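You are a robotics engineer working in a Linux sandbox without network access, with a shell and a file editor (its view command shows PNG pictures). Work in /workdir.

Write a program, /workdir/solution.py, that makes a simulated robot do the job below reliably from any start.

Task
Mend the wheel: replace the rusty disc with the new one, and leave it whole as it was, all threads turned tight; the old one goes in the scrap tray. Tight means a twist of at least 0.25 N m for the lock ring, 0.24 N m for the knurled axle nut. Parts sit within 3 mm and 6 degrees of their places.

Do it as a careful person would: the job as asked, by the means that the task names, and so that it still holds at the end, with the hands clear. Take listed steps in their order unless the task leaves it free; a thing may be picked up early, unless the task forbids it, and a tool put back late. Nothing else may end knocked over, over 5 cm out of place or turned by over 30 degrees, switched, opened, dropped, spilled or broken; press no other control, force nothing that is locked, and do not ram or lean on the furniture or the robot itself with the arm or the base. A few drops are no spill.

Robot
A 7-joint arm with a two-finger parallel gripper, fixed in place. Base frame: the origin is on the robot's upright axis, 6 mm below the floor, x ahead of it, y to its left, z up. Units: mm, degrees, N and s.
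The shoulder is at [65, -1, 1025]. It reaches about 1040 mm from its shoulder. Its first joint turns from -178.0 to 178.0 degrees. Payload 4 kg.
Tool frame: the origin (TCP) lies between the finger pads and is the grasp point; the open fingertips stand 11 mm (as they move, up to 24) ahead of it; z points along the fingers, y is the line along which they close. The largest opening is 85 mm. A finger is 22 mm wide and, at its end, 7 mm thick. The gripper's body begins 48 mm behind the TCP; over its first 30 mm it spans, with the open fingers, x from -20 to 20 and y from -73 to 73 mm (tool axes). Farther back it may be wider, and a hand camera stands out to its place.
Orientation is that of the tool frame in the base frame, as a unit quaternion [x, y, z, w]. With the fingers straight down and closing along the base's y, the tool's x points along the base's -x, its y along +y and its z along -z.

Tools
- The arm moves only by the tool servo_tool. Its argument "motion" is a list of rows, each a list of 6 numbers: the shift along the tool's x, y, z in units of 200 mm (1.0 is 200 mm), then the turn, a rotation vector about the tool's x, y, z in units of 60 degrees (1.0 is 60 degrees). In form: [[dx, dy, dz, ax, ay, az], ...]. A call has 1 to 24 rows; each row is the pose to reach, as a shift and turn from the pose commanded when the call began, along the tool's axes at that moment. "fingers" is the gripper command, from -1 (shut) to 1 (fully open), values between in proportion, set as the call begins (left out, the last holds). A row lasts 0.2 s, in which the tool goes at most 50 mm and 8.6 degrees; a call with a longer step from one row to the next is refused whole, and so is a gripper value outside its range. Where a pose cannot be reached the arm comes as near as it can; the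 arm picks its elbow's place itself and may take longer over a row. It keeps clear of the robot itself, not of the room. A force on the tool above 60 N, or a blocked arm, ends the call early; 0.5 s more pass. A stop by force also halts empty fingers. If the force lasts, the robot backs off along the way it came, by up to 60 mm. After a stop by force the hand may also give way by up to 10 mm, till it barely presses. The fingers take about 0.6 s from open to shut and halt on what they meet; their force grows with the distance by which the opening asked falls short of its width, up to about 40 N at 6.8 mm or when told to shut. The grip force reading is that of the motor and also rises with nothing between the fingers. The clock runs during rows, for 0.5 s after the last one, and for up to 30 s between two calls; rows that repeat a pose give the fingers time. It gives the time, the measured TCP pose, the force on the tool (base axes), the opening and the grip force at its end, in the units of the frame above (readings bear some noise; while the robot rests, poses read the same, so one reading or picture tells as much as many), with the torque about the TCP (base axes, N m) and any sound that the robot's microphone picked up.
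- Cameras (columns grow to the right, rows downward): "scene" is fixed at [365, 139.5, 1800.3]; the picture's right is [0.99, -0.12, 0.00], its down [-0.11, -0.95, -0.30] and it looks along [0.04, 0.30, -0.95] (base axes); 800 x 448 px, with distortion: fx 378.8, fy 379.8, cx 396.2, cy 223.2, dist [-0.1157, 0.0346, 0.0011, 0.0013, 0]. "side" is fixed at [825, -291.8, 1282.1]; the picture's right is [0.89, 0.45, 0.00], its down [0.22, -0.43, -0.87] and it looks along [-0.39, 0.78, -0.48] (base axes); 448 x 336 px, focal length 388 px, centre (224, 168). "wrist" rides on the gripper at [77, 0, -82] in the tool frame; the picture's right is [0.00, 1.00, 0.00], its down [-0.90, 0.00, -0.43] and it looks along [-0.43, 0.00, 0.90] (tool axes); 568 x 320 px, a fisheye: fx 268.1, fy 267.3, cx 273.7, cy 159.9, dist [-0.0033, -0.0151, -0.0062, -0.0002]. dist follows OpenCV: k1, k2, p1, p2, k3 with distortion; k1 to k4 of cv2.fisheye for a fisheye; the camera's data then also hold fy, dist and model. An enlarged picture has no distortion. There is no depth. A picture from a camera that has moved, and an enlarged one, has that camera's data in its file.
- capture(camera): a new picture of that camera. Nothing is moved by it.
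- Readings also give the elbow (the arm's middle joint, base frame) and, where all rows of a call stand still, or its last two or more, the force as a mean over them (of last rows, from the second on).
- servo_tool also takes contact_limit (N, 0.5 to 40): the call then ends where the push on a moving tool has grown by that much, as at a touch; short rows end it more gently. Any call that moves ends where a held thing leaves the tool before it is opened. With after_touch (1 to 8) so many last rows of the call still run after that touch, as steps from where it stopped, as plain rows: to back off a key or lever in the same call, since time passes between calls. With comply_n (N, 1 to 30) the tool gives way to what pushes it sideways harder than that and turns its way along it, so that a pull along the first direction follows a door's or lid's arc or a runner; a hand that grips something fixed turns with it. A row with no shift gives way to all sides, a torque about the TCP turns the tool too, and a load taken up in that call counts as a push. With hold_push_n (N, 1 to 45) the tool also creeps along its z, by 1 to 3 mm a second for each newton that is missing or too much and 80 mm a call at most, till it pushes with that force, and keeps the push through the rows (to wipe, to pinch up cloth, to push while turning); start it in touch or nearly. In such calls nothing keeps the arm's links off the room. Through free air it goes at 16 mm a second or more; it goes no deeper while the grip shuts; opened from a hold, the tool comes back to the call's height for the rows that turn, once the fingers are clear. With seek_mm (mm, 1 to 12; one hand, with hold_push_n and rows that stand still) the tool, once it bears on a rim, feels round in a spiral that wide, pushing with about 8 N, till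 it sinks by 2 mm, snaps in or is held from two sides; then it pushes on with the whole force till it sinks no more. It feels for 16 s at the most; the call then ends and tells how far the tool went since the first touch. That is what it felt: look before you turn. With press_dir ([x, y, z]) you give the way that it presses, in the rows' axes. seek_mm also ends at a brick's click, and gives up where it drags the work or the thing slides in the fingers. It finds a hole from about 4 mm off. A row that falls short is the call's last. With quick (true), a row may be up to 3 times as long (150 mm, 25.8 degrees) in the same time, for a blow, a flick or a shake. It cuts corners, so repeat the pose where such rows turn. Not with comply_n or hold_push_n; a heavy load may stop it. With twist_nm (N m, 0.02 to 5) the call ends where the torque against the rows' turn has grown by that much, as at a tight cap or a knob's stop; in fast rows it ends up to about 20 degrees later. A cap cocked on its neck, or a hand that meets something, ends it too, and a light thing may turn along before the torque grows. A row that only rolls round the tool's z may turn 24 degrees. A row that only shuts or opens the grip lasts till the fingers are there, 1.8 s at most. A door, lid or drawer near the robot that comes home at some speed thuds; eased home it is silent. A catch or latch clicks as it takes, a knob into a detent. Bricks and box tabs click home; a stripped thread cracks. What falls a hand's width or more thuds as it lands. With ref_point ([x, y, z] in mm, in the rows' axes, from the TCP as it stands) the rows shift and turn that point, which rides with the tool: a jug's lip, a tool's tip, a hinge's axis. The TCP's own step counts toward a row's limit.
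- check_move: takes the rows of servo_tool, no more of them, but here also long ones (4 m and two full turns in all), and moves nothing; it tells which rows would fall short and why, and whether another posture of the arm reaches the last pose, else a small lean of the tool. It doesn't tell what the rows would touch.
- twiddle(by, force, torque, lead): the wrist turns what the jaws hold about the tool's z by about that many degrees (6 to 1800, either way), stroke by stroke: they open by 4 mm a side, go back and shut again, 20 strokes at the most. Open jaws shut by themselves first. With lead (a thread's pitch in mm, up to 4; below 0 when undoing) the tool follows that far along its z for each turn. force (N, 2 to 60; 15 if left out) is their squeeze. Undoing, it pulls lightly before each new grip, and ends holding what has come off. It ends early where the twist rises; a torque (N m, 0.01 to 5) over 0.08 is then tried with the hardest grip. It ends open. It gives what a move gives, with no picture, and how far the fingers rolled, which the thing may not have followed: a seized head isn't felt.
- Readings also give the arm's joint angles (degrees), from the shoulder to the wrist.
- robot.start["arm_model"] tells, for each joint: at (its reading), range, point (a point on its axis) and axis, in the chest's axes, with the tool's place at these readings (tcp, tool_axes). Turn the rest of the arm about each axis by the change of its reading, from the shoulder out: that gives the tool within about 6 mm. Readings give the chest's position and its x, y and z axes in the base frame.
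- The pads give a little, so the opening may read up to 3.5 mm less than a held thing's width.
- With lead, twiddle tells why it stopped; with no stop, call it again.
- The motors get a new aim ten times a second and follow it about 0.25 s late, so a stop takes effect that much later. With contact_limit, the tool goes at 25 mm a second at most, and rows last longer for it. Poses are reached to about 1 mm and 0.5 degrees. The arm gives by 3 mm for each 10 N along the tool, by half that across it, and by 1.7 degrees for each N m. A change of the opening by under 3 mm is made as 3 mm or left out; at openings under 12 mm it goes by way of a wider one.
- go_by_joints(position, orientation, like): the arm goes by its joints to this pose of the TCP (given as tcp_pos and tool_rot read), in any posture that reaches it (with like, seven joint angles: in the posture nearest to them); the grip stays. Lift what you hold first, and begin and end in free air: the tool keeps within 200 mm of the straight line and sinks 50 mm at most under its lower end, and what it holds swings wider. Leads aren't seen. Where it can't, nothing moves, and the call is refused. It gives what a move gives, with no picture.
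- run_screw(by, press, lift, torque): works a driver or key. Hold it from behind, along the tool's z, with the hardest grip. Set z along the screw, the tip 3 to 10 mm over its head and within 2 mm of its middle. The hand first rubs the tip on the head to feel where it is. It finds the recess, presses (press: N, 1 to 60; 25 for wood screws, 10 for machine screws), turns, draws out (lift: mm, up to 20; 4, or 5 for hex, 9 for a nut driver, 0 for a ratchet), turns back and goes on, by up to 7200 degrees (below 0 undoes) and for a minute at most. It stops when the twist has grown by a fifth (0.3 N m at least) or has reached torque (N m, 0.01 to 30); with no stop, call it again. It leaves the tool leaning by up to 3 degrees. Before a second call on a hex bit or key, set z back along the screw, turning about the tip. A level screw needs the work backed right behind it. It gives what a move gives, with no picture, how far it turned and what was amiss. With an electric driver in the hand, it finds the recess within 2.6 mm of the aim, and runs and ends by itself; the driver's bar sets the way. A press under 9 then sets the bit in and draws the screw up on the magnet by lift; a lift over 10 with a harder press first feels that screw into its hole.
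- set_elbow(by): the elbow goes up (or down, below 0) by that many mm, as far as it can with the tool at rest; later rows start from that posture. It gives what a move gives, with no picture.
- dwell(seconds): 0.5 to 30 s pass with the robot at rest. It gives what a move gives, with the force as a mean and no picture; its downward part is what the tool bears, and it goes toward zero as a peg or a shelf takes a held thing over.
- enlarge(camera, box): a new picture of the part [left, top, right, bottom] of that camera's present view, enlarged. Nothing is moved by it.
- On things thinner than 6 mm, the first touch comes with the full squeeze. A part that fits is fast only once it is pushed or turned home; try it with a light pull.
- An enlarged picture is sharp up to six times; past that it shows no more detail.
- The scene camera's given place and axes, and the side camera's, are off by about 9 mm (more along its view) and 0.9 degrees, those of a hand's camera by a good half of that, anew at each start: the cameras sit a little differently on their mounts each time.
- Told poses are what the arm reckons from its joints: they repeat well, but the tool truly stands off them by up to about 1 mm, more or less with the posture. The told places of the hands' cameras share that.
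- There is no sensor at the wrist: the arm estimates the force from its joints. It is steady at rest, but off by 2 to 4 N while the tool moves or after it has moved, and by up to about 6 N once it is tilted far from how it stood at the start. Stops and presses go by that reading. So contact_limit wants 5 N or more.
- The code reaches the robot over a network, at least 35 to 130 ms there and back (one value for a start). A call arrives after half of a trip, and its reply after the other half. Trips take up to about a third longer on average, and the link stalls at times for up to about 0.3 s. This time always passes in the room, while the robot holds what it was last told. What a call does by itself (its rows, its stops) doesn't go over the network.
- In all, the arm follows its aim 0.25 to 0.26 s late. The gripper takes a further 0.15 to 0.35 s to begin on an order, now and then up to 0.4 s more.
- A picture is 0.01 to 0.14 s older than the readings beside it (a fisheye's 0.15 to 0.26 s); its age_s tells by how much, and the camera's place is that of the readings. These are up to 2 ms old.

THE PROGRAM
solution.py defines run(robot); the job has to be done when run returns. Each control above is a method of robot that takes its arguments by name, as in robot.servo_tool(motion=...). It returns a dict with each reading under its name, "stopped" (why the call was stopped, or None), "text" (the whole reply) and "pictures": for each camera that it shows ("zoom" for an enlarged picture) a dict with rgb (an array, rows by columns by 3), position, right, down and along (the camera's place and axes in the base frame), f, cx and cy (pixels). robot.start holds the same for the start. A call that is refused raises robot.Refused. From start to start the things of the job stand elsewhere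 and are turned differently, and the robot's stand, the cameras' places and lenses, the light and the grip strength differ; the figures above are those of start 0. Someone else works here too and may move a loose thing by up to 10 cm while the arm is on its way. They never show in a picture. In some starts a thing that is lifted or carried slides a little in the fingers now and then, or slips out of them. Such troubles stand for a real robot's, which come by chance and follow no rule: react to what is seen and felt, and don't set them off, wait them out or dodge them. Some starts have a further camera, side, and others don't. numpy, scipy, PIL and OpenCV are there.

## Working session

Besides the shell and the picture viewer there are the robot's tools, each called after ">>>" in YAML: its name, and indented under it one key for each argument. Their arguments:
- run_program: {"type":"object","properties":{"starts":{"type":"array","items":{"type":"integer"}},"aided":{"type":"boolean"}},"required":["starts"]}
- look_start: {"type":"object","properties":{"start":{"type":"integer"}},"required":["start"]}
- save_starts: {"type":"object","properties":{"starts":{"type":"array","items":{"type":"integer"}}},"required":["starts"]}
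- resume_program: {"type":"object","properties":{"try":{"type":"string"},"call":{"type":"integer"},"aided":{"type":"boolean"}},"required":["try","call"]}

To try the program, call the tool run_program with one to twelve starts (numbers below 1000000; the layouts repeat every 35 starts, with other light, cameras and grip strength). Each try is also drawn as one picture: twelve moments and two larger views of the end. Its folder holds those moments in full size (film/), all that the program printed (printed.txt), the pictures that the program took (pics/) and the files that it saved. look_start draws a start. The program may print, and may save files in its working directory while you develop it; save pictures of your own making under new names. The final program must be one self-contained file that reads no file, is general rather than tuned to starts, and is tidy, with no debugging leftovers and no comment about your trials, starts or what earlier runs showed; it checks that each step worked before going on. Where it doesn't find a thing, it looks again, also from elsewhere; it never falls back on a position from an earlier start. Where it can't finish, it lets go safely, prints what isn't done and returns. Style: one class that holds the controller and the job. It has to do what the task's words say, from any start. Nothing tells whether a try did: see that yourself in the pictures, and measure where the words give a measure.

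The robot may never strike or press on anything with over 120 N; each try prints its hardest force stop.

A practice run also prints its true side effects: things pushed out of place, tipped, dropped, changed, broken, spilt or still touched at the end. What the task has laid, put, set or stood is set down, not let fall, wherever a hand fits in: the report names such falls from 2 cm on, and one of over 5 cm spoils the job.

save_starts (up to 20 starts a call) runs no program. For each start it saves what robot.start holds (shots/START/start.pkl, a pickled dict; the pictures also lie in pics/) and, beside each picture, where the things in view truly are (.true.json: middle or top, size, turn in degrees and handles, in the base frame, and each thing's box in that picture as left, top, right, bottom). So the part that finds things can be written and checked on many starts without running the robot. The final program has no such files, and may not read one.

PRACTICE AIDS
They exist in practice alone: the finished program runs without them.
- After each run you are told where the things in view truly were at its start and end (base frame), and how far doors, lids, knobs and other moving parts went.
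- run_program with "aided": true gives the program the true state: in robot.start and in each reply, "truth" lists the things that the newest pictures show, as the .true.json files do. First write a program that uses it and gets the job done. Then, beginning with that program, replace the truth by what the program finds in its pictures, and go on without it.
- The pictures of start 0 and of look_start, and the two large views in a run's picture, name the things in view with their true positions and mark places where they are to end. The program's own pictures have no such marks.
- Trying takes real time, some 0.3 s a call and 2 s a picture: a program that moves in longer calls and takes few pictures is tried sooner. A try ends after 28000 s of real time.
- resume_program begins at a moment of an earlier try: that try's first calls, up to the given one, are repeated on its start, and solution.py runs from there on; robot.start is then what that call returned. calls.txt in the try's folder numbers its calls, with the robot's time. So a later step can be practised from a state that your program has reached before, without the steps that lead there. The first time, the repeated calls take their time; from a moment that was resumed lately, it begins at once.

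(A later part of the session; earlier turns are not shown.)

View /workdir/pics/ov0.png

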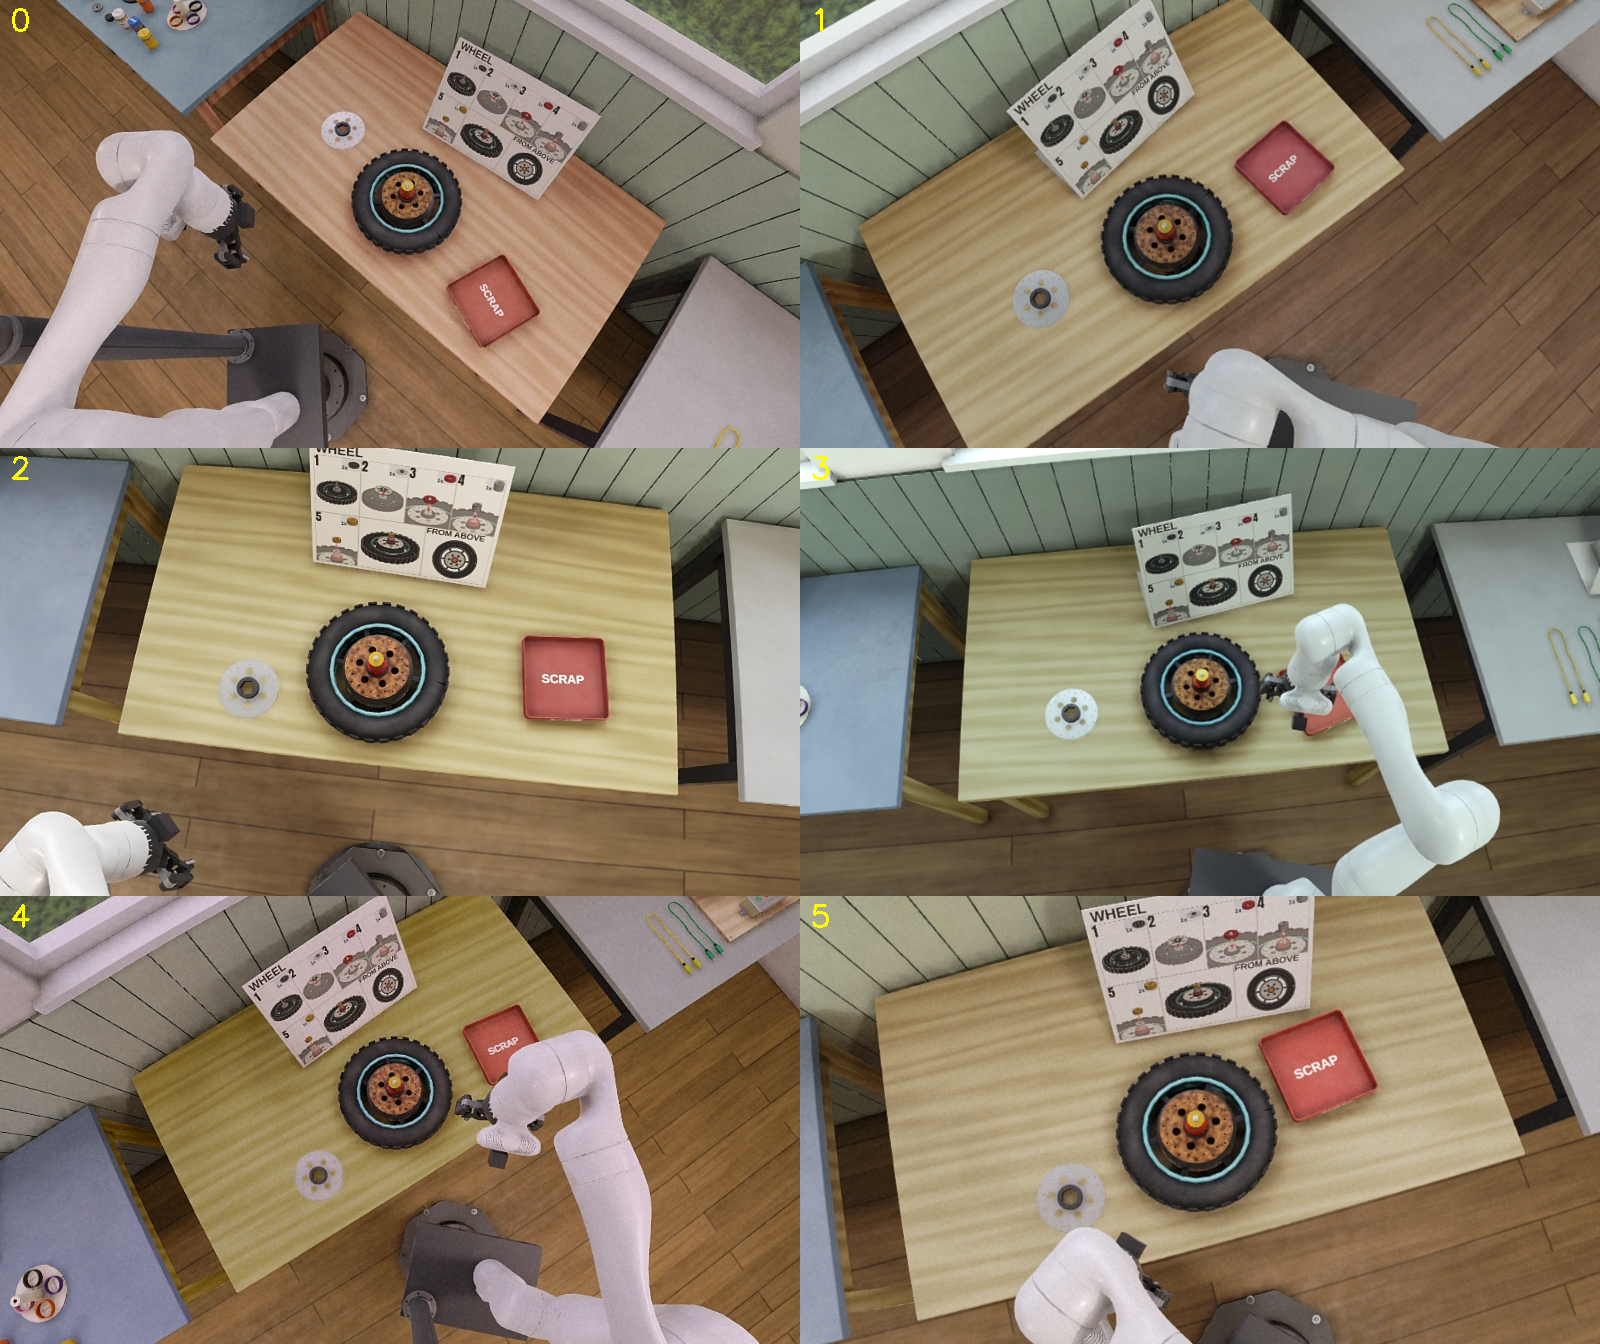

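View /workdir/pics/ov1.png

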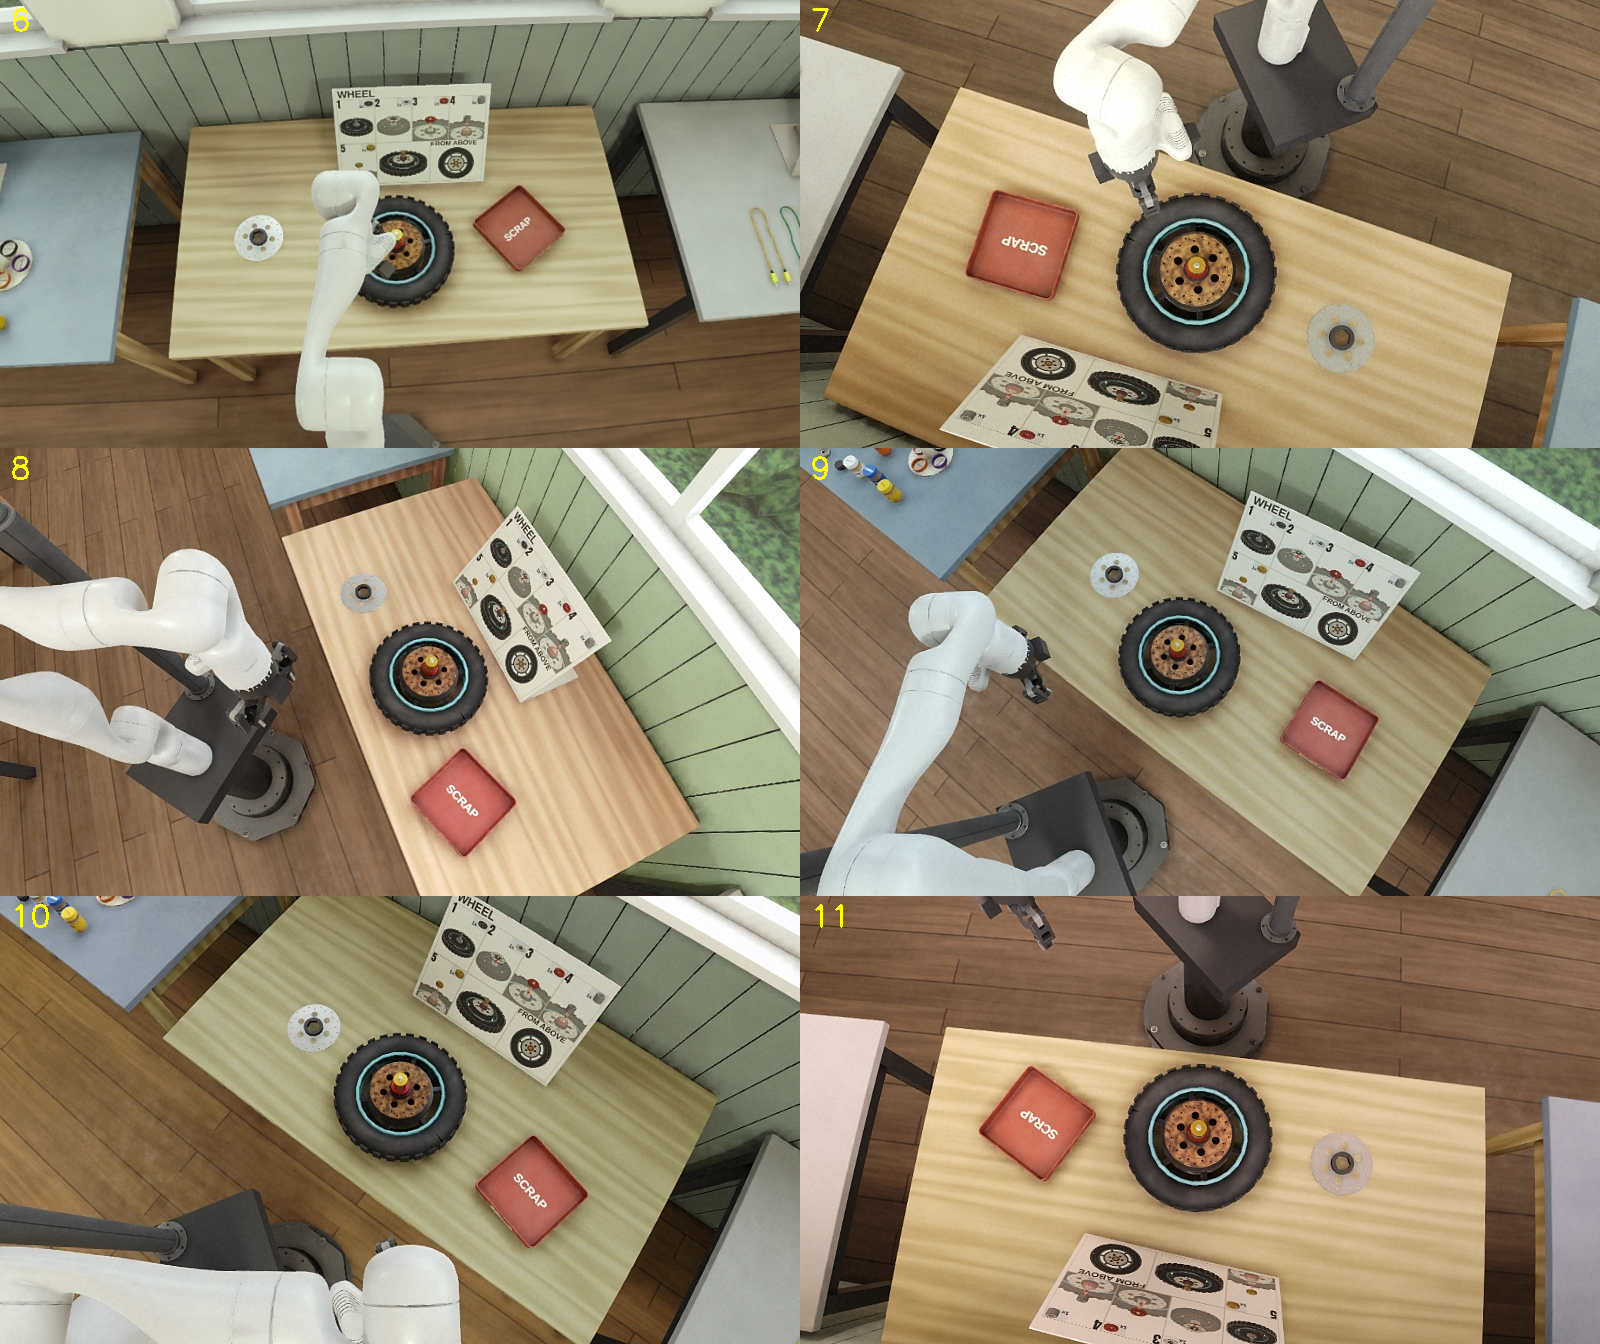

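View /workdir/pics/ov4.png

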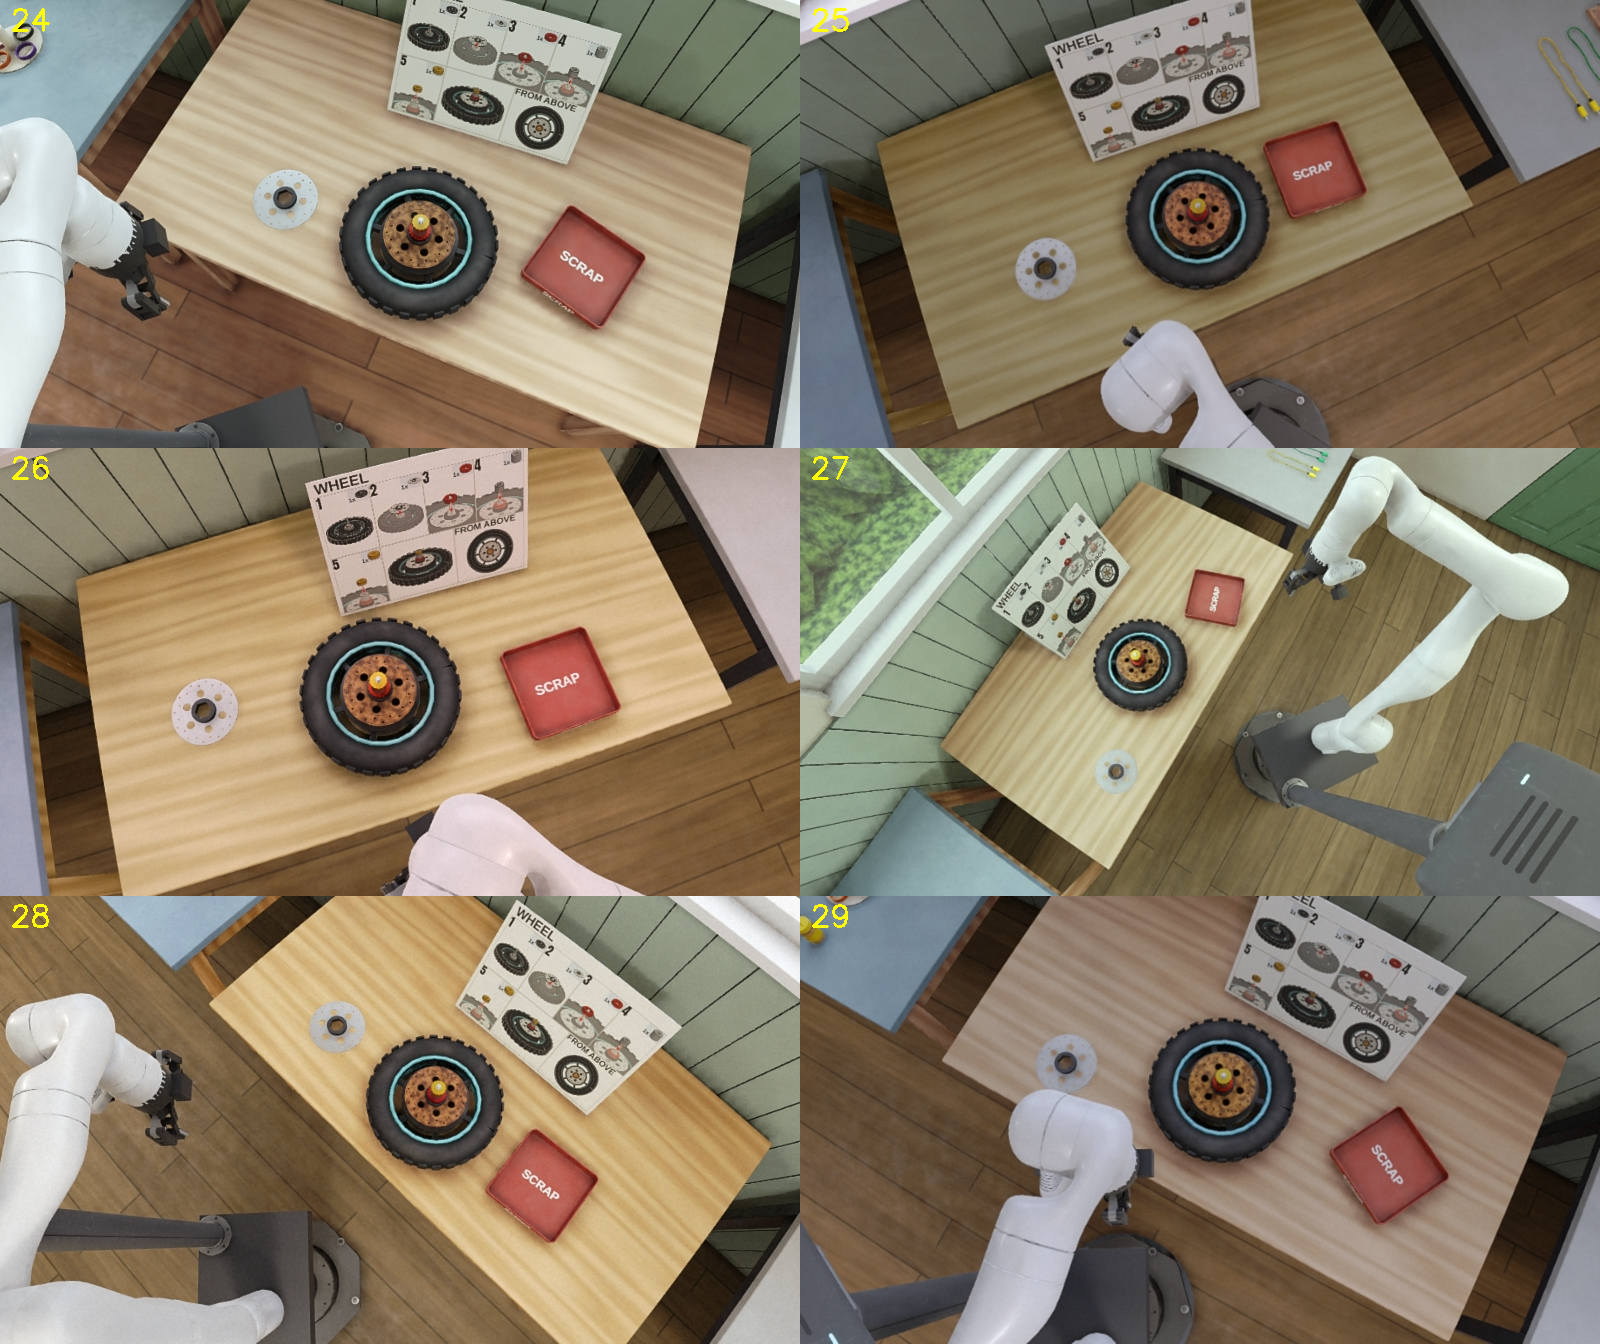

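```bash
cd /workdir; cat > lib.py <<'E'
import numpy as np, cv2, pickle
from scipy.spatial.transform import Rotation as Rot
def down(yaw):
    # tool x along heading yaw+180 ; camera sits at +x of tool
    a=np.radians(yaw)
    x=-np.array([np.cos(a),np.sin(a),0]); z=np.array([0,0,-1.]); y=np.cross(z,x)
    return np.column_stack([x,y,z])
class B:
    def __init__(s,robot):
        s.r=robot; s.last=robot.start
        s.p=np.array(robot.start['tcp_pos'],float); s.R=Rot.from_quat(robot.start['tool_rot']).as_matrix()
        s.n=0
    def note(s,r,tag=''):
        s.last=r
        print(tag,'t',r['time'],'p',r['tcp_pos'],'yaw %.1f'%s.yaw_of(r),'F',r['wrist_force'],'T',r['wrist_torque'],'g',r['grip_width'],r['grip_force'],'stop',r['stopped'])
        return r
    def yaw_of(s,r):
        R=Rot.from_quat(r['tool_rot']).as_matrix(); return np.degrees(np.arctan2(-R[1,0],-R[0,0]))
    def sync(s):
        s.p=np.array(s.last['tcp_pos'],float); s.R=Rot.from_quat(s.last['tool_rot']).as_matrix()
    def move(s,p,R=None,step=45,tag='move',hold=0,**kw):
        R=s.R if R is None else R
        p=np.array(p,float)
        while True:
            d=s.R.T@(p-s.p); w=Rot.from_matrix(s.R.T@R).as_rotvec(degrees=True)
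            n=max(1,int(np.ceil(max(np.linalg.norm(d)/step,np.linalg.norm(w)/8))))
            m=min(n,24-hold)
            rows=[list(d*k/n/200)+list(w*k/n/60) for k in range(1,m+1)]
            rows+= [rows[-1]]*hold
            r=s.note(s.r.servo_tool(motion=rows,**kw),tag)
            s.p=s.p+s.R@d*m/n; s.R=s.R@Rot.from_rotvec(w*m/n,degrees=True).as_matrix()
            if r['stopped']:
                print(r['text']); s.sync(); return r
            if m==n: return r
    def save(s,name,pic):
        cv2.imwrite(name+'.png',pic['rgb'][:,:,::-1]); pickle.dump((pic,{k:v for k,v in s.last.items() if k not in('pictures','scene','wrist','side','zoom')}),open(name+'.pkl','wb'))
def project(pic,P):
    P=np.atleast_2d(P)-pic['position']
    x,y,z=P@pic['right'],P@pic['down'],P@pic['along']
    m=pic.get('model')
    if m=='fisheye':
        r=np.hypot(x,y)+1e-9; th=np.arctan2(r,z); k=pic['dist']
        td=th*(1+k[0]*th**2+k[1]*th**4+k[2]*th**6+k[3]*th**8); u,v=td*x/r,td*y/r
    else:
        u,v=x/z,y/z
        if m=='radial':
            k1,k2,p1,p2,k3=pic['dist']; r2=u*u+v*v; g=1+k1*r2+k2*r2**2+k3*r2**3
            u,v=u*g+2*p1*u*v+p2*(r2+2*u*u),v*g+p1*(r2+2*v*v)+2*p2*u*v
    return np.column_stack([pic['cx']+pic['f']*u,pic['cy']+pic.get('fy',pic['f'])*v])
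def truth(r):
    t={}
    for th in r['truth']: t.setdefault(th['name'],th)
    return t
E
cat > body.py <<'E'
def run(robot):
    b=B(robot); T=truth(robot.start); print(T)
    W=np.array(T['rear scooter wheel']['centre']); N=np.array(T['new disc']['centre']); z0=T['rear scooter wheel']['foot_top_z'][0]
    def zoom(cam,P,h,name,pic=None):
        pic=pic or robot.start['pictures'][cam]
        u,v=project(pic,P)[0]; H,Wd=pic['rgb'].shape[:2]
        r=robot.enlarge(camera=cam,box=[int(u-h*Wd/H),int(v-h),int(u+h*Wd/H),int(v+h)])
        print(r['text']); print(r.keys(), {k:(v.shape if k=='rgb' else v) for k,v in r['pictures']['zoom'].items()})
        b.save(name,r['pictures']['zoom'])
    zoom('side',[W[0],W[1],z0+100],28,'side_stack')
    r=robot.enlarge(camera='scene',box=[400,30,620,205]); b.save('leaf',r['pictures']['zoom'])
    zoom('scene',N,38,'scene_new')
    h=np.degrees(np.arctan2(W[1],W[0]))
    r=b.move([W[0],W[1],z0+300],down(h)); print(r['text'],r.keys(),r['pictures'].keys())
    r=b.move([W[0],W[1],z0+170],down(h))
    pic=robot.capture(camera='wrist')['pictures']['wrist']; b.save('w_stack',pic)
    zoom('wrist',[W[0],W[1],z0+105],45,'wz_stack',pic)
    b.move([W[0],W[1],z0+250],down(h))
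    h=np.degrees(np.arctan2(N[1],N[0]))
    b.move([N[0],N[1],z0+250],down(h))
    b.move([N[0],N[1],z0+60],down(h))
    pic=robot.capture(camera='wrist')['pictures']['wrist']; b.save('w_new',pic)
    zoom('wrist',[N[0],N[1],z0+6],60,'wz_new',pic)
E
cat lib.py body.py > solution.py
```

```text
(no output)
```

>>> run_program:
  starts: [0]
  aided: true

```text
start 0: the program crashed; ended at 10 s after 12 calls; force stops 0; side effects: disc old is still touched; picture: runs/003_start0/film.png
truly, at the start (base frame, mm): rear scooter wheel middle [436.0, 535.0, 818.0], turned -58.0 degrees; new disc middle [261.0, 804.0, 752.0], turned 123.0 degrees; axle spacer middle [436.0, 535.0, 851.0], turned -58.0 degrees; lock ring middle [436.0, 535.0, 832.0], turned 171.0 degrees; knurled axle nut middle [436.0, 535.0, 870.0], turned 46.0 degrees; rusty disc middle [436.0, 535.0, 819.0], turned -58.0 degrees; scrap tray top [640.0, 230.0, 750.0], turned -67.0 degrees
truly, at the end (base frame, mm): rear scooter wheel middle [436.0, 535.0, 818.0], turned -58.0 degrees; new disc middle [261.0, 804.0, 752.0], turned 123.0 degrees; axle spacer middle [436.0, 535.0, 851.0], turned -58.0 degrees; lock ring middle [436.0, 535.0, 832.0], turned 170.0 degrees; knurled axle nut middle [436.0, 535.0, 870.0], turned 40.0 degrees; rusty disc middle [436.0, 535.0, 819.0], turned -58.0 degrees; scrap tray top [640.0, 230.0, 750.0], turned -67.0 degrees; leaflet middle [734.0, 718.0, 879.0], turned -41.0 degrees; scrap tray middle [640.0, 230.0, 760.0], turned -67.0 degrees
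75, -0.2991]), 'along': array([ 0.0354,  0.297 , -0.9542]), 'f': 2133.3, 'cx': 732.4, 'cy': 776.1, 'age_s': 0.046, 'rgb': (448, 800, 3)}
move t 3.2 p [436.3, 534.5, 1046.3] yaw 50.6 F [-0.1, -1.5, 0.7] T [0.14, 0.16, 0.0] g 85.3 0.1 stop None
time: 3.2
tcp_pos: [436.3, 534.5, 1046.3]
tool_rot: [-0.427, 0.904, 0.001, -0.002]
wrist_force: [-0.1, -1.5, 0.7]
wrist_torque: [0.14, 0.16, 0.0]
grip_width: 85.3
grip_force: 0.1
joint angles: [54.4, 59.8, -3.2, 8.1, 2.7, 112.3, 175.5]
elbow: [275.9, 292.1, 1237.0]
joints allow a turn about the tool's z of: [350.0, 0.0]
chest position: [0.0, 0.0, 1024.8]
chest axes: [[1.0, 0.0, 0.0], [0.0, 1.0, 0.0], [0.0, 0.0, 1.0]] dict_keys(['stopped', 'text', 'time', 'tcp_pos', 'tool_rot', 'wrist_force', 'wrist_torque', 'grip_width', 'grip_force', 'joint angles', 'elbow', "joints allow a turn about the tool's z of", 'chest position', 'chest axes', 'truth', 'pictures']) dict_keys([])
move t 4.8 p [435.8, 534.5, 915.9] yaw 50.9 F [1.4, -0.5, -1.6] T [0.11, 0.3, -0.09] g 85.3 0.1 stop None
3.39 times; it has an f, cx and cy of its own
dict_keys(['stopped', 'text', '3.39 times; it has an f, cx and cy of its own', 'truth', 'pictures']) {'position': array([387.4, 475.7, 997. ]), 'right': array([-0.7763,  0.6303,  0.0012]), 'down': array([0.5708, 0.7022, 0.4255]), 'along': array([ 0.2673,  0.3311, -0.9049]), 'f': 908.6, 'cx': 290.3, 'cy': 243.6, 'age_s': 0.185, 'rgb': (568, 568, 3)}
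move t 6.2 p [436.0, 534.8, 996.1] yaw 50.9 F [-1.1, -1.1, -0.2] T [0.04, -0.02, -0.02] g 85.3 0.0 stop None
move t 8.2 p [399.6, 589.3, 995.2] yaw 55.0 F [0.9, -0.9, -0.6] T [0.22, 0.28, 0.01] g 85.3 0.0 stop None
move t 10.2 p [409.0, 590.8, 832.2] yaw 54.9 F [5.2, -1.7, 29.1] T [-1.08, -0.68, 0.12] g 86.1 1.1 stop None
Traceback (most recent call last):
  File "solution.py", line 76, in run
    zoom('wrist',[N[0],N[1],z0+6],60,'wz_new',pic)
    ~~~~^^^^^^^^^^^^^^^^^^^^^^^^^^^^^^^^^^^^^^^^^^
  File "solution.py", line 60, in zoom
    r=robot.enlarge(camera=cam,box=[int(u-h*Wd/H),int(v-h),int(u+h*Wd/H),int(v+h)])
Refused: 604 is not a number from 0 to 568
```

```bash
cd /workdir; ls -R runs/003_start0; cat runs/003_start0/calls.txt; cat runs/003_start0/printed.txt | cut -c1-400 | head -20
```

```text
runs/003_start0:
calls.txt
film
film.png
leaf.pkl
leaf.png
pics
printed.txt
scene_new.pkl
scene_new.png
side_stack.pkl
side_stack.png
solution.py
w_new.pkl
w_new.png
w_stack.pkl
w_stack.png
wz_stack.pkl
wz_stack.png

runs/003_start0/film:
00_0s.png
01_0s.png
02_5s.png
03_5s.png
04_5s.png
05_5s.png
06_10s.png
07_10s.png
08_10s.png
09_10s.png
10_10s.png
11_10s.png

runs/003_start0/pics:
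000_scene.json
000_scene.png
000_side.json
000_side.png
000_wrist.json
000_wrist.png
001_zoom.json
001_zoom.png
002_zoom.json
002_zoom.png
003_zoom.json
003_zoom.png
006_wrist.json
006_wrist.png
007_zoom.json
007_zoom.png
013_wrist.json
013_wrist.png
1 0.1 s enlarge
2 0.2 s enlarge
3 0.4 s enlarge
4 3.2 s servo_tool
5 4.8 s servo_tool
6 4.9 s capture
7 5.0 s enlarge
8 6.2 s servo_tool
9 8.2 s servo_tool
10 10.2 s servo_tool
11 10.3 s capture
{'rear scooter wheel': {'name': 'rear scooter wheel', 'centre': [436.0, 535.0, 818.0], 'size': [312.0, 312.0, 143.0], 'yaw': -58.0, 'tilt': 0, 'foot_top_z': [746.0, 889.0]}, 'new disc': {'name': 'new disc', 'centre': [261.0, 804.0, 752.0], 'size': [135.0, 135.0, 12.0], 'yaw': 123.0, 'tilt': 0, 'foot_top_z': [746.0, 758.0]}, 'axle spacer': {'name': 'axle spacer', 'centre': [436.0, 535.0, 851.0], 's
6.00 times; it has an f, cx and cy of its own
dict_keys(['stopped', 'text', '6.00 times; it has an f, cx and cy of its own', 'truth', 'pictures']) {'position': array([ 825. , -291.8, 1282.1]), 'right': array([0.8945, 0.4471, 0.    ]), 'down': array([ 0.2168, -0.4338, -0.8745]), 'along': array([-0.391 ,  0.7822, -0.485 ]), 'f': 2330.1, 'cx': 176.0, 'cy': 312.0, 'age_s': 0.105, 'rgb': (336, 448, 3)}
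5.63 times; it has an f, cx and cy of its own
dict_keys(['stopped', 'text', '5.63 times; it has an f, cx and cy of its own', 'truth', 'pictures']) {'position': array([ 365. ,  139.5, 1800.3]), 'right': array([ 0.993 , -0.1182,  0.    ]), 'down': array([-0.1128, -0.9475, -0.2991]), 'along': array([ 0.0354,  0.297 , -0.9542]), 'f': 2133.3, 'cx': 732.4, 'cy': 776.1, 'age_s': 0.046, 'rgb': (448, 800, 3)}
move t 3.2 p [436.3, 534.5, 1046.3] yaw 50.6 F [-0.1, -1.5, 0.7] T [0.14, 0.16, 0.0] g 85.3 0.1 stop None
time: 3.2
tcp_pos: [436.3, 534.5, 1046.3]
tool_rot: [-0.427, 0.904, 0.001, -0.002]
wrist_force: [-0.1, -1.5, 0.7]
wrist_torque: [0.14, 0.16, 0.0]
grip_width: 85.3
grip_force: 0.1
joint angles: [54.4, 59.8, -3.2, 8.1, 2.7, 112.3, 175.5]
elbow: [275.9, 292.1, 1237.0]
joints allow a turn about the tool's z of: [350.0, 0.0]
chest position: [0.0, 0.0, 1024.8]
chest axes: [[1.0, 0.0, 0.0], [0.0, 1.0, 0.0], [0.0, 0.0, 1.0]] dict_keys(['stopped', 'text', 'time', 'tcp_pos', 'tool_rot', 'wrist_force', 'wrist_torque', 'grip_width', 'grip_force', 'joint angles', 'elbow', "joints allow a turn about the tool's z of", 'chest position', 'chest axes', 'truth', 'pictures']) dict_keys([])
move t 4.8 p [435.8, 534.5, 915.9] yaw 50.9 F [1.4, -0.5, -1.6] T [0.11, 0.3, -0.09] g 85.3 0.1 stop None
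3.39 times; it has an f, cx and cy of its own
```

View /workdir/runs/003_start0/leaf.png

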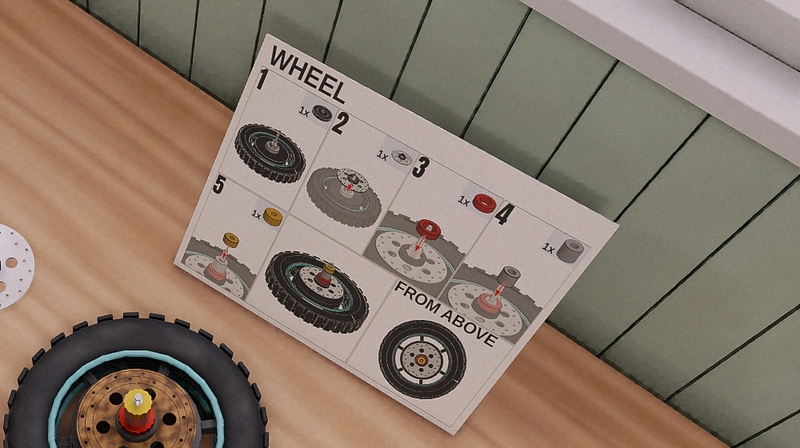

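View /workdir/runs/003_start0/side_stack.png

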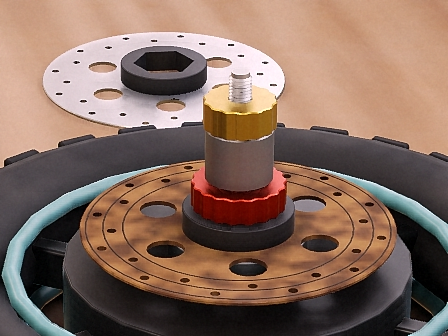

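View /workdir/runs/003_start0/scene_new.png

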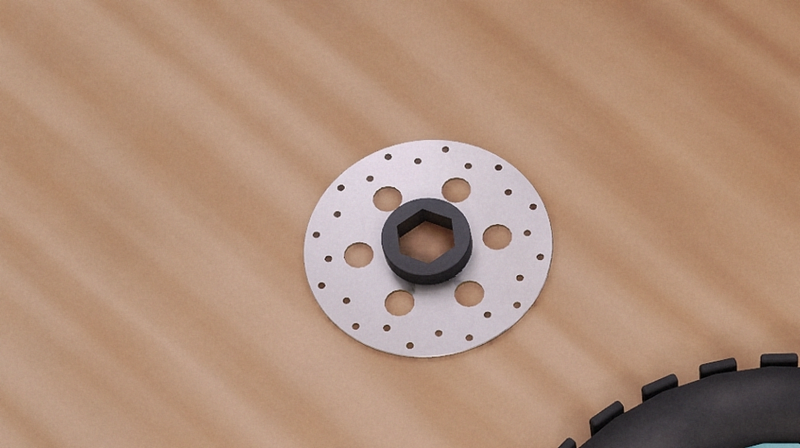

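View /workdir/runs/003_start0/wz_stack.png

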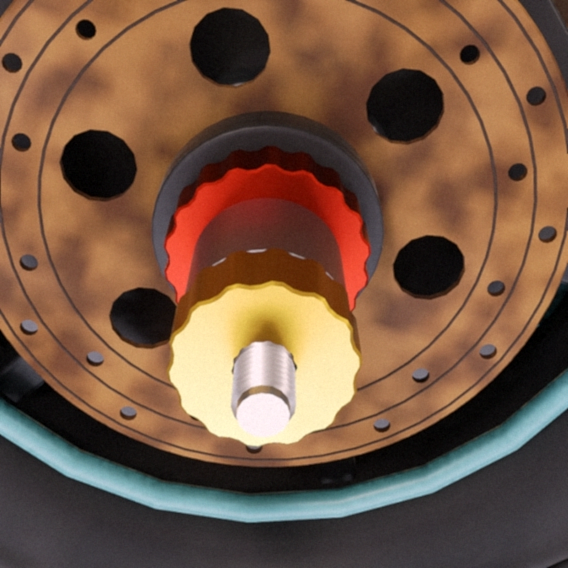

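View /workdir/runs/003_start0/w_stack.png

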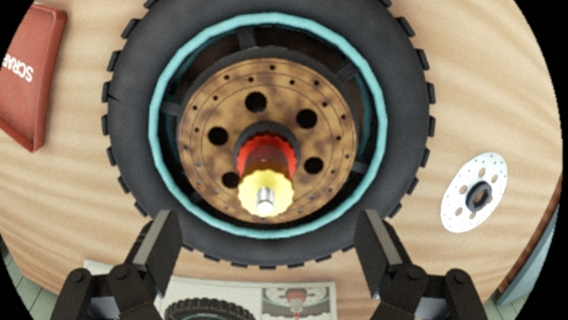

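```bash
cd /workdir; cat > lib.py <<'E'
import numpy as np, cv2, pickle
from scipy.spatial.transform import Rotation as Rot
def down(yaw):
    # yaw: heading of the tool's x (camera side)
    a=np.radians(yaw)
    x=np.array([np.cos(a),np.sin(a),0]); z=np.array([0,0,-1.]); y=np.cross(z,x)
    return np.column_stack([x,y,z])
def ahead(w): return 11+57.15*(np.sqrt(1-(w/114.3-0.094)**2)-0.759)
def fing(w): return float(np.clip(w/42.5-1,-1,1))
class B:
    def __init__(s,robot):
        s.r=robot; s.last=robot.start; s.sync(); s.n=0
    def note(s,r,tag='',full=False):
        s.last=r; s.sync()
        tilt=np.degrees(s.R[:2,2])
        print(tag,'t',r['time'],'p',r['tcp_pos'],'yaw %.1f tilt %.1f %.1f'%(s.yaw,*tilt),'j7',r['joint angles'][6],'F',r['wrist_force'],'T',r['wrist_torque'],'g',r['grip_width'],r['grip_force'],'stop',r['stopped'])
        std=('time','tcp_pos','tool_rot','wrist_force','wrist_torque','grip_width','grip_force','joint angles','elbow','chest','joints allow')
        for l in r['text'].split('\n'):
            if not l.startswith(std): print('      |',l)
        return r
    def sync(s):
        s.p=np.array(s.last['tcp_pos'],float); s.R=Rot.from_quat(s.last['tool_rot']).as_matrix(); s.yaw=np.degrees(np.arctan2(s.R[1,0],s.R[0,0]))
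    def move(s,p,R=None,step=45,tag='move',hold=0,**kw):
        R=s.R if R is None else R
        p=np.array(p,float)
        for it in range(6):
            d=s.R.T@(p-s.p); w=Rot.from_matrix(s.R.T@R).as_rotvec(degrees=True)
            n=max(1,int(np.ceil(max(np.linalg.norm(d)/step,np.linalg.norm(w)/8))))
            m=min(n,24-hold)
            rows=[list(d*k/n/200)+list(w*k/n/60) for k in range(1,m+1)]
            rows+= [rows[-1]]*hold
            r=s.note(s.r.servo_tool(motion=rows,**kw),tag)
            if r['stopped'] or m==n: return r
    def grip(s,w,n=4): return s.note(s.r.servo_tool(motion=[[0]*6]*n,fingers=fing(w)),'grip%g'%w)
    def save(s,name,pic):
        cv2.imwrite(name+'.png',pic['rgb'][:,:,::-1]); pickle.dump((pic,{k:v for k,v in s.last.items() if k not in('pictures','scene','wrist','side','zoom')}),open(name+'.pkl','wb'))
    def zoom(s,cam,P,h,name):
        pic=dict(s.r.start['pictures'][cam])
        if cam=='wrist':
            pic['position']=s.p+s.R@[77,0,-82]; pic['right']=s.R@[0,1,0]; pic['down']=s.R@[-.903,0,-.43]; pic['along']=s.R@[-.43,0,.903]
        u,v=project(pic,P)[0]; H,Wd=pic['rgb'].shape[:2]
        r=s.r.enlarge(camera=cam,box=[int(max(0,u-h)),int(max(0,v-h)),int(min(Wd,u+h)),int(min(H,v+h))])
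        s.save(name,r['pictures']['zoom']); return r
    def tr(s,names,cam='scene'):
        t=truth(s.r.capture(camera=cam))
        for n in names: print('   TRUE',n,{k:v for k,v in t.get(n,{}).items() if k in('centre','yaw','tilt','foot_top_z')})
        return t
def project(pic,P):
    P=np.atleast_2d(P)-pic['position']
    x,y,z=P@pic['right'],P@pic['down'],P@pic['along']
    m=pic.get('model')
    if m=='fisheye':
        r=np.hypot(x,y)+1e-9; th=np.arctan2(r,z); k=pic['dist']
        td=th*(1+k[0]*th**2+k[1]*th**4+k[2]*th**6+k[3]*th**8); u,v=td*x/r,td*y/r
    else:
        u,v=x/z,y/z
        if m=='radial':
            k1,k2,p1,p2,k3=pic['dist']; r2=u*u+v*v; g=1+k1*r2+k2*r2**2+k3*r2**3
            u,v=u*g+2*p1*u*v+p2*(r2+2*u*u),v*g+p1*(r2+2*v*v)+2*p2*u*v
    return np.column_stack([pic['cx']+pic['f']*u,pic['cy']+pic.get('fy',pic['f'])*v])
def truth(r):
    t={}
    for th in r['truth']: t.setdefault(th['name'],th)
    return t
E
cat > body.py <<'E'
NUT,SP,RING,OLD,NEW,WH='knurled axle nut','axle spacer','lock ring','rusty disc','new disc','rear scooter wheel'
def run(robot):
    b=B(robot); T=truth(robot.start)
    W=np.array(T[WH]['centre']); N=np.array(T[NEW]['centre']); z0=T[WH]['foot_top_z'][0]
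    at=lambda z,xy=W:[xy[0],xy[1],z0+z]
    h=np.degrees(np.arctan2(W[1],W[0]-60))
    b.move(at(260),down(h+90))
    b.move(at(200),down(h),fingers=fing(45))
    b.move(at(119.5+ahead(31)),down(h),step=20)
    b.move(at(119.5+ahead(31)),down(h),step=20)
    b.zoom('side',at(120),28,'s0'); b.zoom('wrist',at(125),60,'w0')
    b.grip(0)
    b.zoom('side',at(120),28,'s1'); b.zoom('wrist',at(125),60,'w1')
    b.tr([NUT,SP],'wrist')
    for i in range(4):
        r=b.note(robot.twiddle(by=-360,force=30,lead=-2),'twiddle')
        b.tr([NUT,SP],'wrist')
        if r['grip_width']<33: break
    b.zoom('side',at(120),28,'s2')
E
cat lib.py body.py > solution.py
```

```text
(no output)
```

>>> run_program:
  starts: [0]
  aided: true

```text
start 0: the program ran to its end; ended at 181 s after 19 calls; force stops 0; side effects: none; picture: runs/004_start0/film.png
truly, at the start (base frame, mm): rear scooter wheel middle [436.0, 535.0, 818.0], turned -58.0 degrees; new disc middle [261.0, 804.0, 752.0], turned 123.0 degrees; axle spacer middle [436.0, 535.0, 851.0], turned -58.0 degrees; lock ring middle [436.0, 535.0, 832.0], turned 171.0 degrees; knurled axle nut middle [436.0, 535.0, 870.0], turned 46.0 degrees; rusty disc middle [436.0, 535.0, 819.0], turned -58.0 degrees; scrap tray top [640.0, 230.0, 750.0], turned -67.0 degrees
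truly, at the end (base frame, mm): rear scooter wheel middle [436.0, 535.0, 818.0], turned -58.0 degrees; new disc middle [261.0, 804.0, 752.0], turned 123.0 degrees; axle spacer middle [436.0, 535.0, 851.0], turned -58.0 degrees; lock ring middle [436.0, 535.0, 832.0], turned 171.0 degrees; knurled axle nut middle [436.0, 535.0, 876.0], turned 50.0 degrees; rusty disc middle [436.0, 535.0, 819.0], turned -58.0 degrees; scrap tray top [640.0, 230.0, 750.0], turned -67.0 degrees; leaflet middle [734.0, 718.0, 879.0], turned -41.0 degrees; scrap tray middle [640.0, 230.0, 760.0], turned -67.0 degrees
 7.7 F [-0.4, 0.8, -1.1] T [-0.05, 0.08, -0.04] g 45.1 0.1 stop None
move t 6.7 p [435.8, 534.7, 889.7] yaw 54.9 tilt 0.1 0.1 j7 10.0 F [0.6, 0.5, -1.0] T [-0.05, 0.19, 0.02] g 45.1 0.0 stop None
move t 8.3 p [436.0, 534.9, 889.3] yaw 54.9 tilt 0.1 -0.4 j7 9.7 F [0.8, -0.9, -1.2] T [0.17, 0.23, 0.0] g 45.1 0.1 stop None
grip0 t 10.5 p [437.0, 534.5, 888.9] yaw 54.8 tilt 0.2 -0.4 j7 9.6 F [2.2, -0.8, -0.8] T [-0.11, 0.23, 0.0] g 31.6 40.1 stop None
      | mean force: [1.46, -0.7, -1.07]
   TRUE knurled axle nut {'centre': [436.0, 535.0, 870.0], 'yaw': 46.0, 'tilt': 0, 'foot_top_z': [864.0, 877.0]}
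   TRUE axle spacer {'centre': [436.0, 535.0, 851.0], 'yaw': -58.0, 'tilt': 0, 'foot_top_z': [839.0, 863.0]}
twiddle t 53.0 p [437.2, 534.9, 890.8] yaw 55.0 tilt 0.1 -0.4 j7 4.2 F [0.9, -0.1, -0.1] T [0.02, 0.16, -0.03] g 47.5 0.0 stop None
      | mean force: [0.97, 0.07, -0.32]
      | fingers rolled: -360.0
      | strokes: 4
   TRUE knurled axle nut {'centre': [436.0, 535.0, 872.0], 'yaw': 46.0, 'tilt': 0, 'foot_top_z': [865.0, 878.0]}
   TRUE axle spacer {'centre': [436.0, 535.0, 851.0], 'yaw': -58.0, 'tilt': 0, 'foot_top_z': [839.0, 863.0]}
twiddle t 95.1 p [436.9, 534.7, 892.8] yaw 55.2 tilt -0.2 -0.6 j7 1.4 F [-0.2, -0.2, -0.9] T [0.04, 0.08, 0.06] g 47.5 0.0 stop None
      | mean force: [-0.28, -0.18, -1.12]
      | fingers rolled: -360.0
      | strokes: 4
   TRUE knurled axle nut {'centre': [436.0, 535.0, 873.0], 'yaw': 47.0, 'tilt': 0, 'foot_top_z': [867.0, 880.0]}
   TRUE axle spacer {'centre': [436.0, 535.0, 851.0], 'yaw': -58.0, 'tilt': 0, 'foot_top_z': [839.0, 863.0]}
twiddle t 137.7 p [437.5, 535.1, 895.1] yaw 55.0 tilt -0.5 -0.3 j7 0.2 F [0.4, -0.6, -0.6] T [0.09, 0.21, -0.08] g 47.5 0.0 stop None
      | mean force: [0.48, -0.61, -0.66]
      | fingers rolled: -360.0
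      | strokes: 4
   TRUE knurled axle nut {'centre': [436.0, 535.0, 875.0], 'yaw': 48.0, 'tilt': 0, 'foot_top_z': [868.0, 881.0]}
   TRUE axle spacer {'centre': [436.0, 535.0, 851.0], 'yaw': -58.0, 'tilt': 0, 'foot_top_z': [839.0, 863.0]}
twiddle t 180.6 p [437.8, 534.8, 897.3] yaw 55.0 tilt -1.0 -0.0 j7 -0.3 F [0.0, 0.6, -1.6] T [-0.06, 0.07, -0.13] g 47.5 0.1 stop None
      | mean force: [-0.04, 0.57, -1.54]
      | fingers rolled: -360.0
      | strokes: 4
   TRUE knurled axle nut {'centre': [436.0, 535.0, 876.0], 'yaw': 50.0, 'tilt': 0, 'foot_top_z': [870.0, 883.0]}
   TRUE axle spacer {'centre': [436.0, 535.0, 851.0], 'yaw': -58.0, 'tilt': 0, 'foot_top_z': [839.0, 863.0]}
```

```bash
cd /workdir; cd runs/004_start0; ls -l --time-style=full-iso . | head -30; python3 -c "
import cv2,numpy as np
a=[cv2.resize(cv2.imread(n+'.png'),(500,500)) for n in ['s0','s1','s2','w0','w1']]
cv2.imwrite('../../pics/a.png',np.vstack([np.hstack(a[:3]),np.hstack(a[3:]+[a[0]*0])]))"
```

```text
total 6220
-rw-r--r-- 1 agent agent     347 1970-01-01 00:00:00.000000000 +0000 calls.txt
drwxr-xr-x 2 agent agent    4096 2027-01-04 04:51:32.597110864 +0000 film
-rw-r--r-- 1 agent agent 1351917 1970-01-01 00:00:00.000000000 +0000 film.png
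drwxr-xr-x 2 agent agent    4096 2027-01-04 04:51:20.716568198 +0000 pics
-rw-r--r-- 1 agent agent    2691 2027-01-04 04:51:20.389110418 +0000 printed.txt
-rw-r--r-- 1 agent agent  454284 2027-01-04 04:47:47.519925895 +0000 s0.pkl
-rw-r--r-- 1 agent agent  248123 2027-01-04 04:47:47.513102637 +0000 s0.png
-rw-r--r-- 1 agent agent  454359 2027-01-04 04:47:51.765753292 +0000 s1.pkl
-rw-r--r-- 1 agent agent  246681 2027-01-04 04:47:51.761102793 +0000 s1.png
-rw-r--r-- 1 agent agent  454312 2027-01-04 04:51:20.747849396 +0000 s2.pkl
-rw-r--r-- 1 agent agent  247891 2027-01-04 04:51:20.741110431 +0000 s2.png
-rw-r--r-- 1 agent agent    4317 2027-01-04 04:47:40.890815201 +0000 solution.py
-rw-r--r-- 1 agent agent  970572 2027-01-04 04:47:48.461426529 +0000 w0.pkl
-rw-r--r-- 1 agent agent  458762 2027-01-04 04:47:48.453102672 +0000 w0.png
-rw-r--r-- 1 agent agent  970647 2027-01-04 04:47:52.872199596 +0000 w1.pkl
-rw-r--r-- 1 agent agent  467594 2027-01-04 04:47:52.865102833 +0000 w1.png
```

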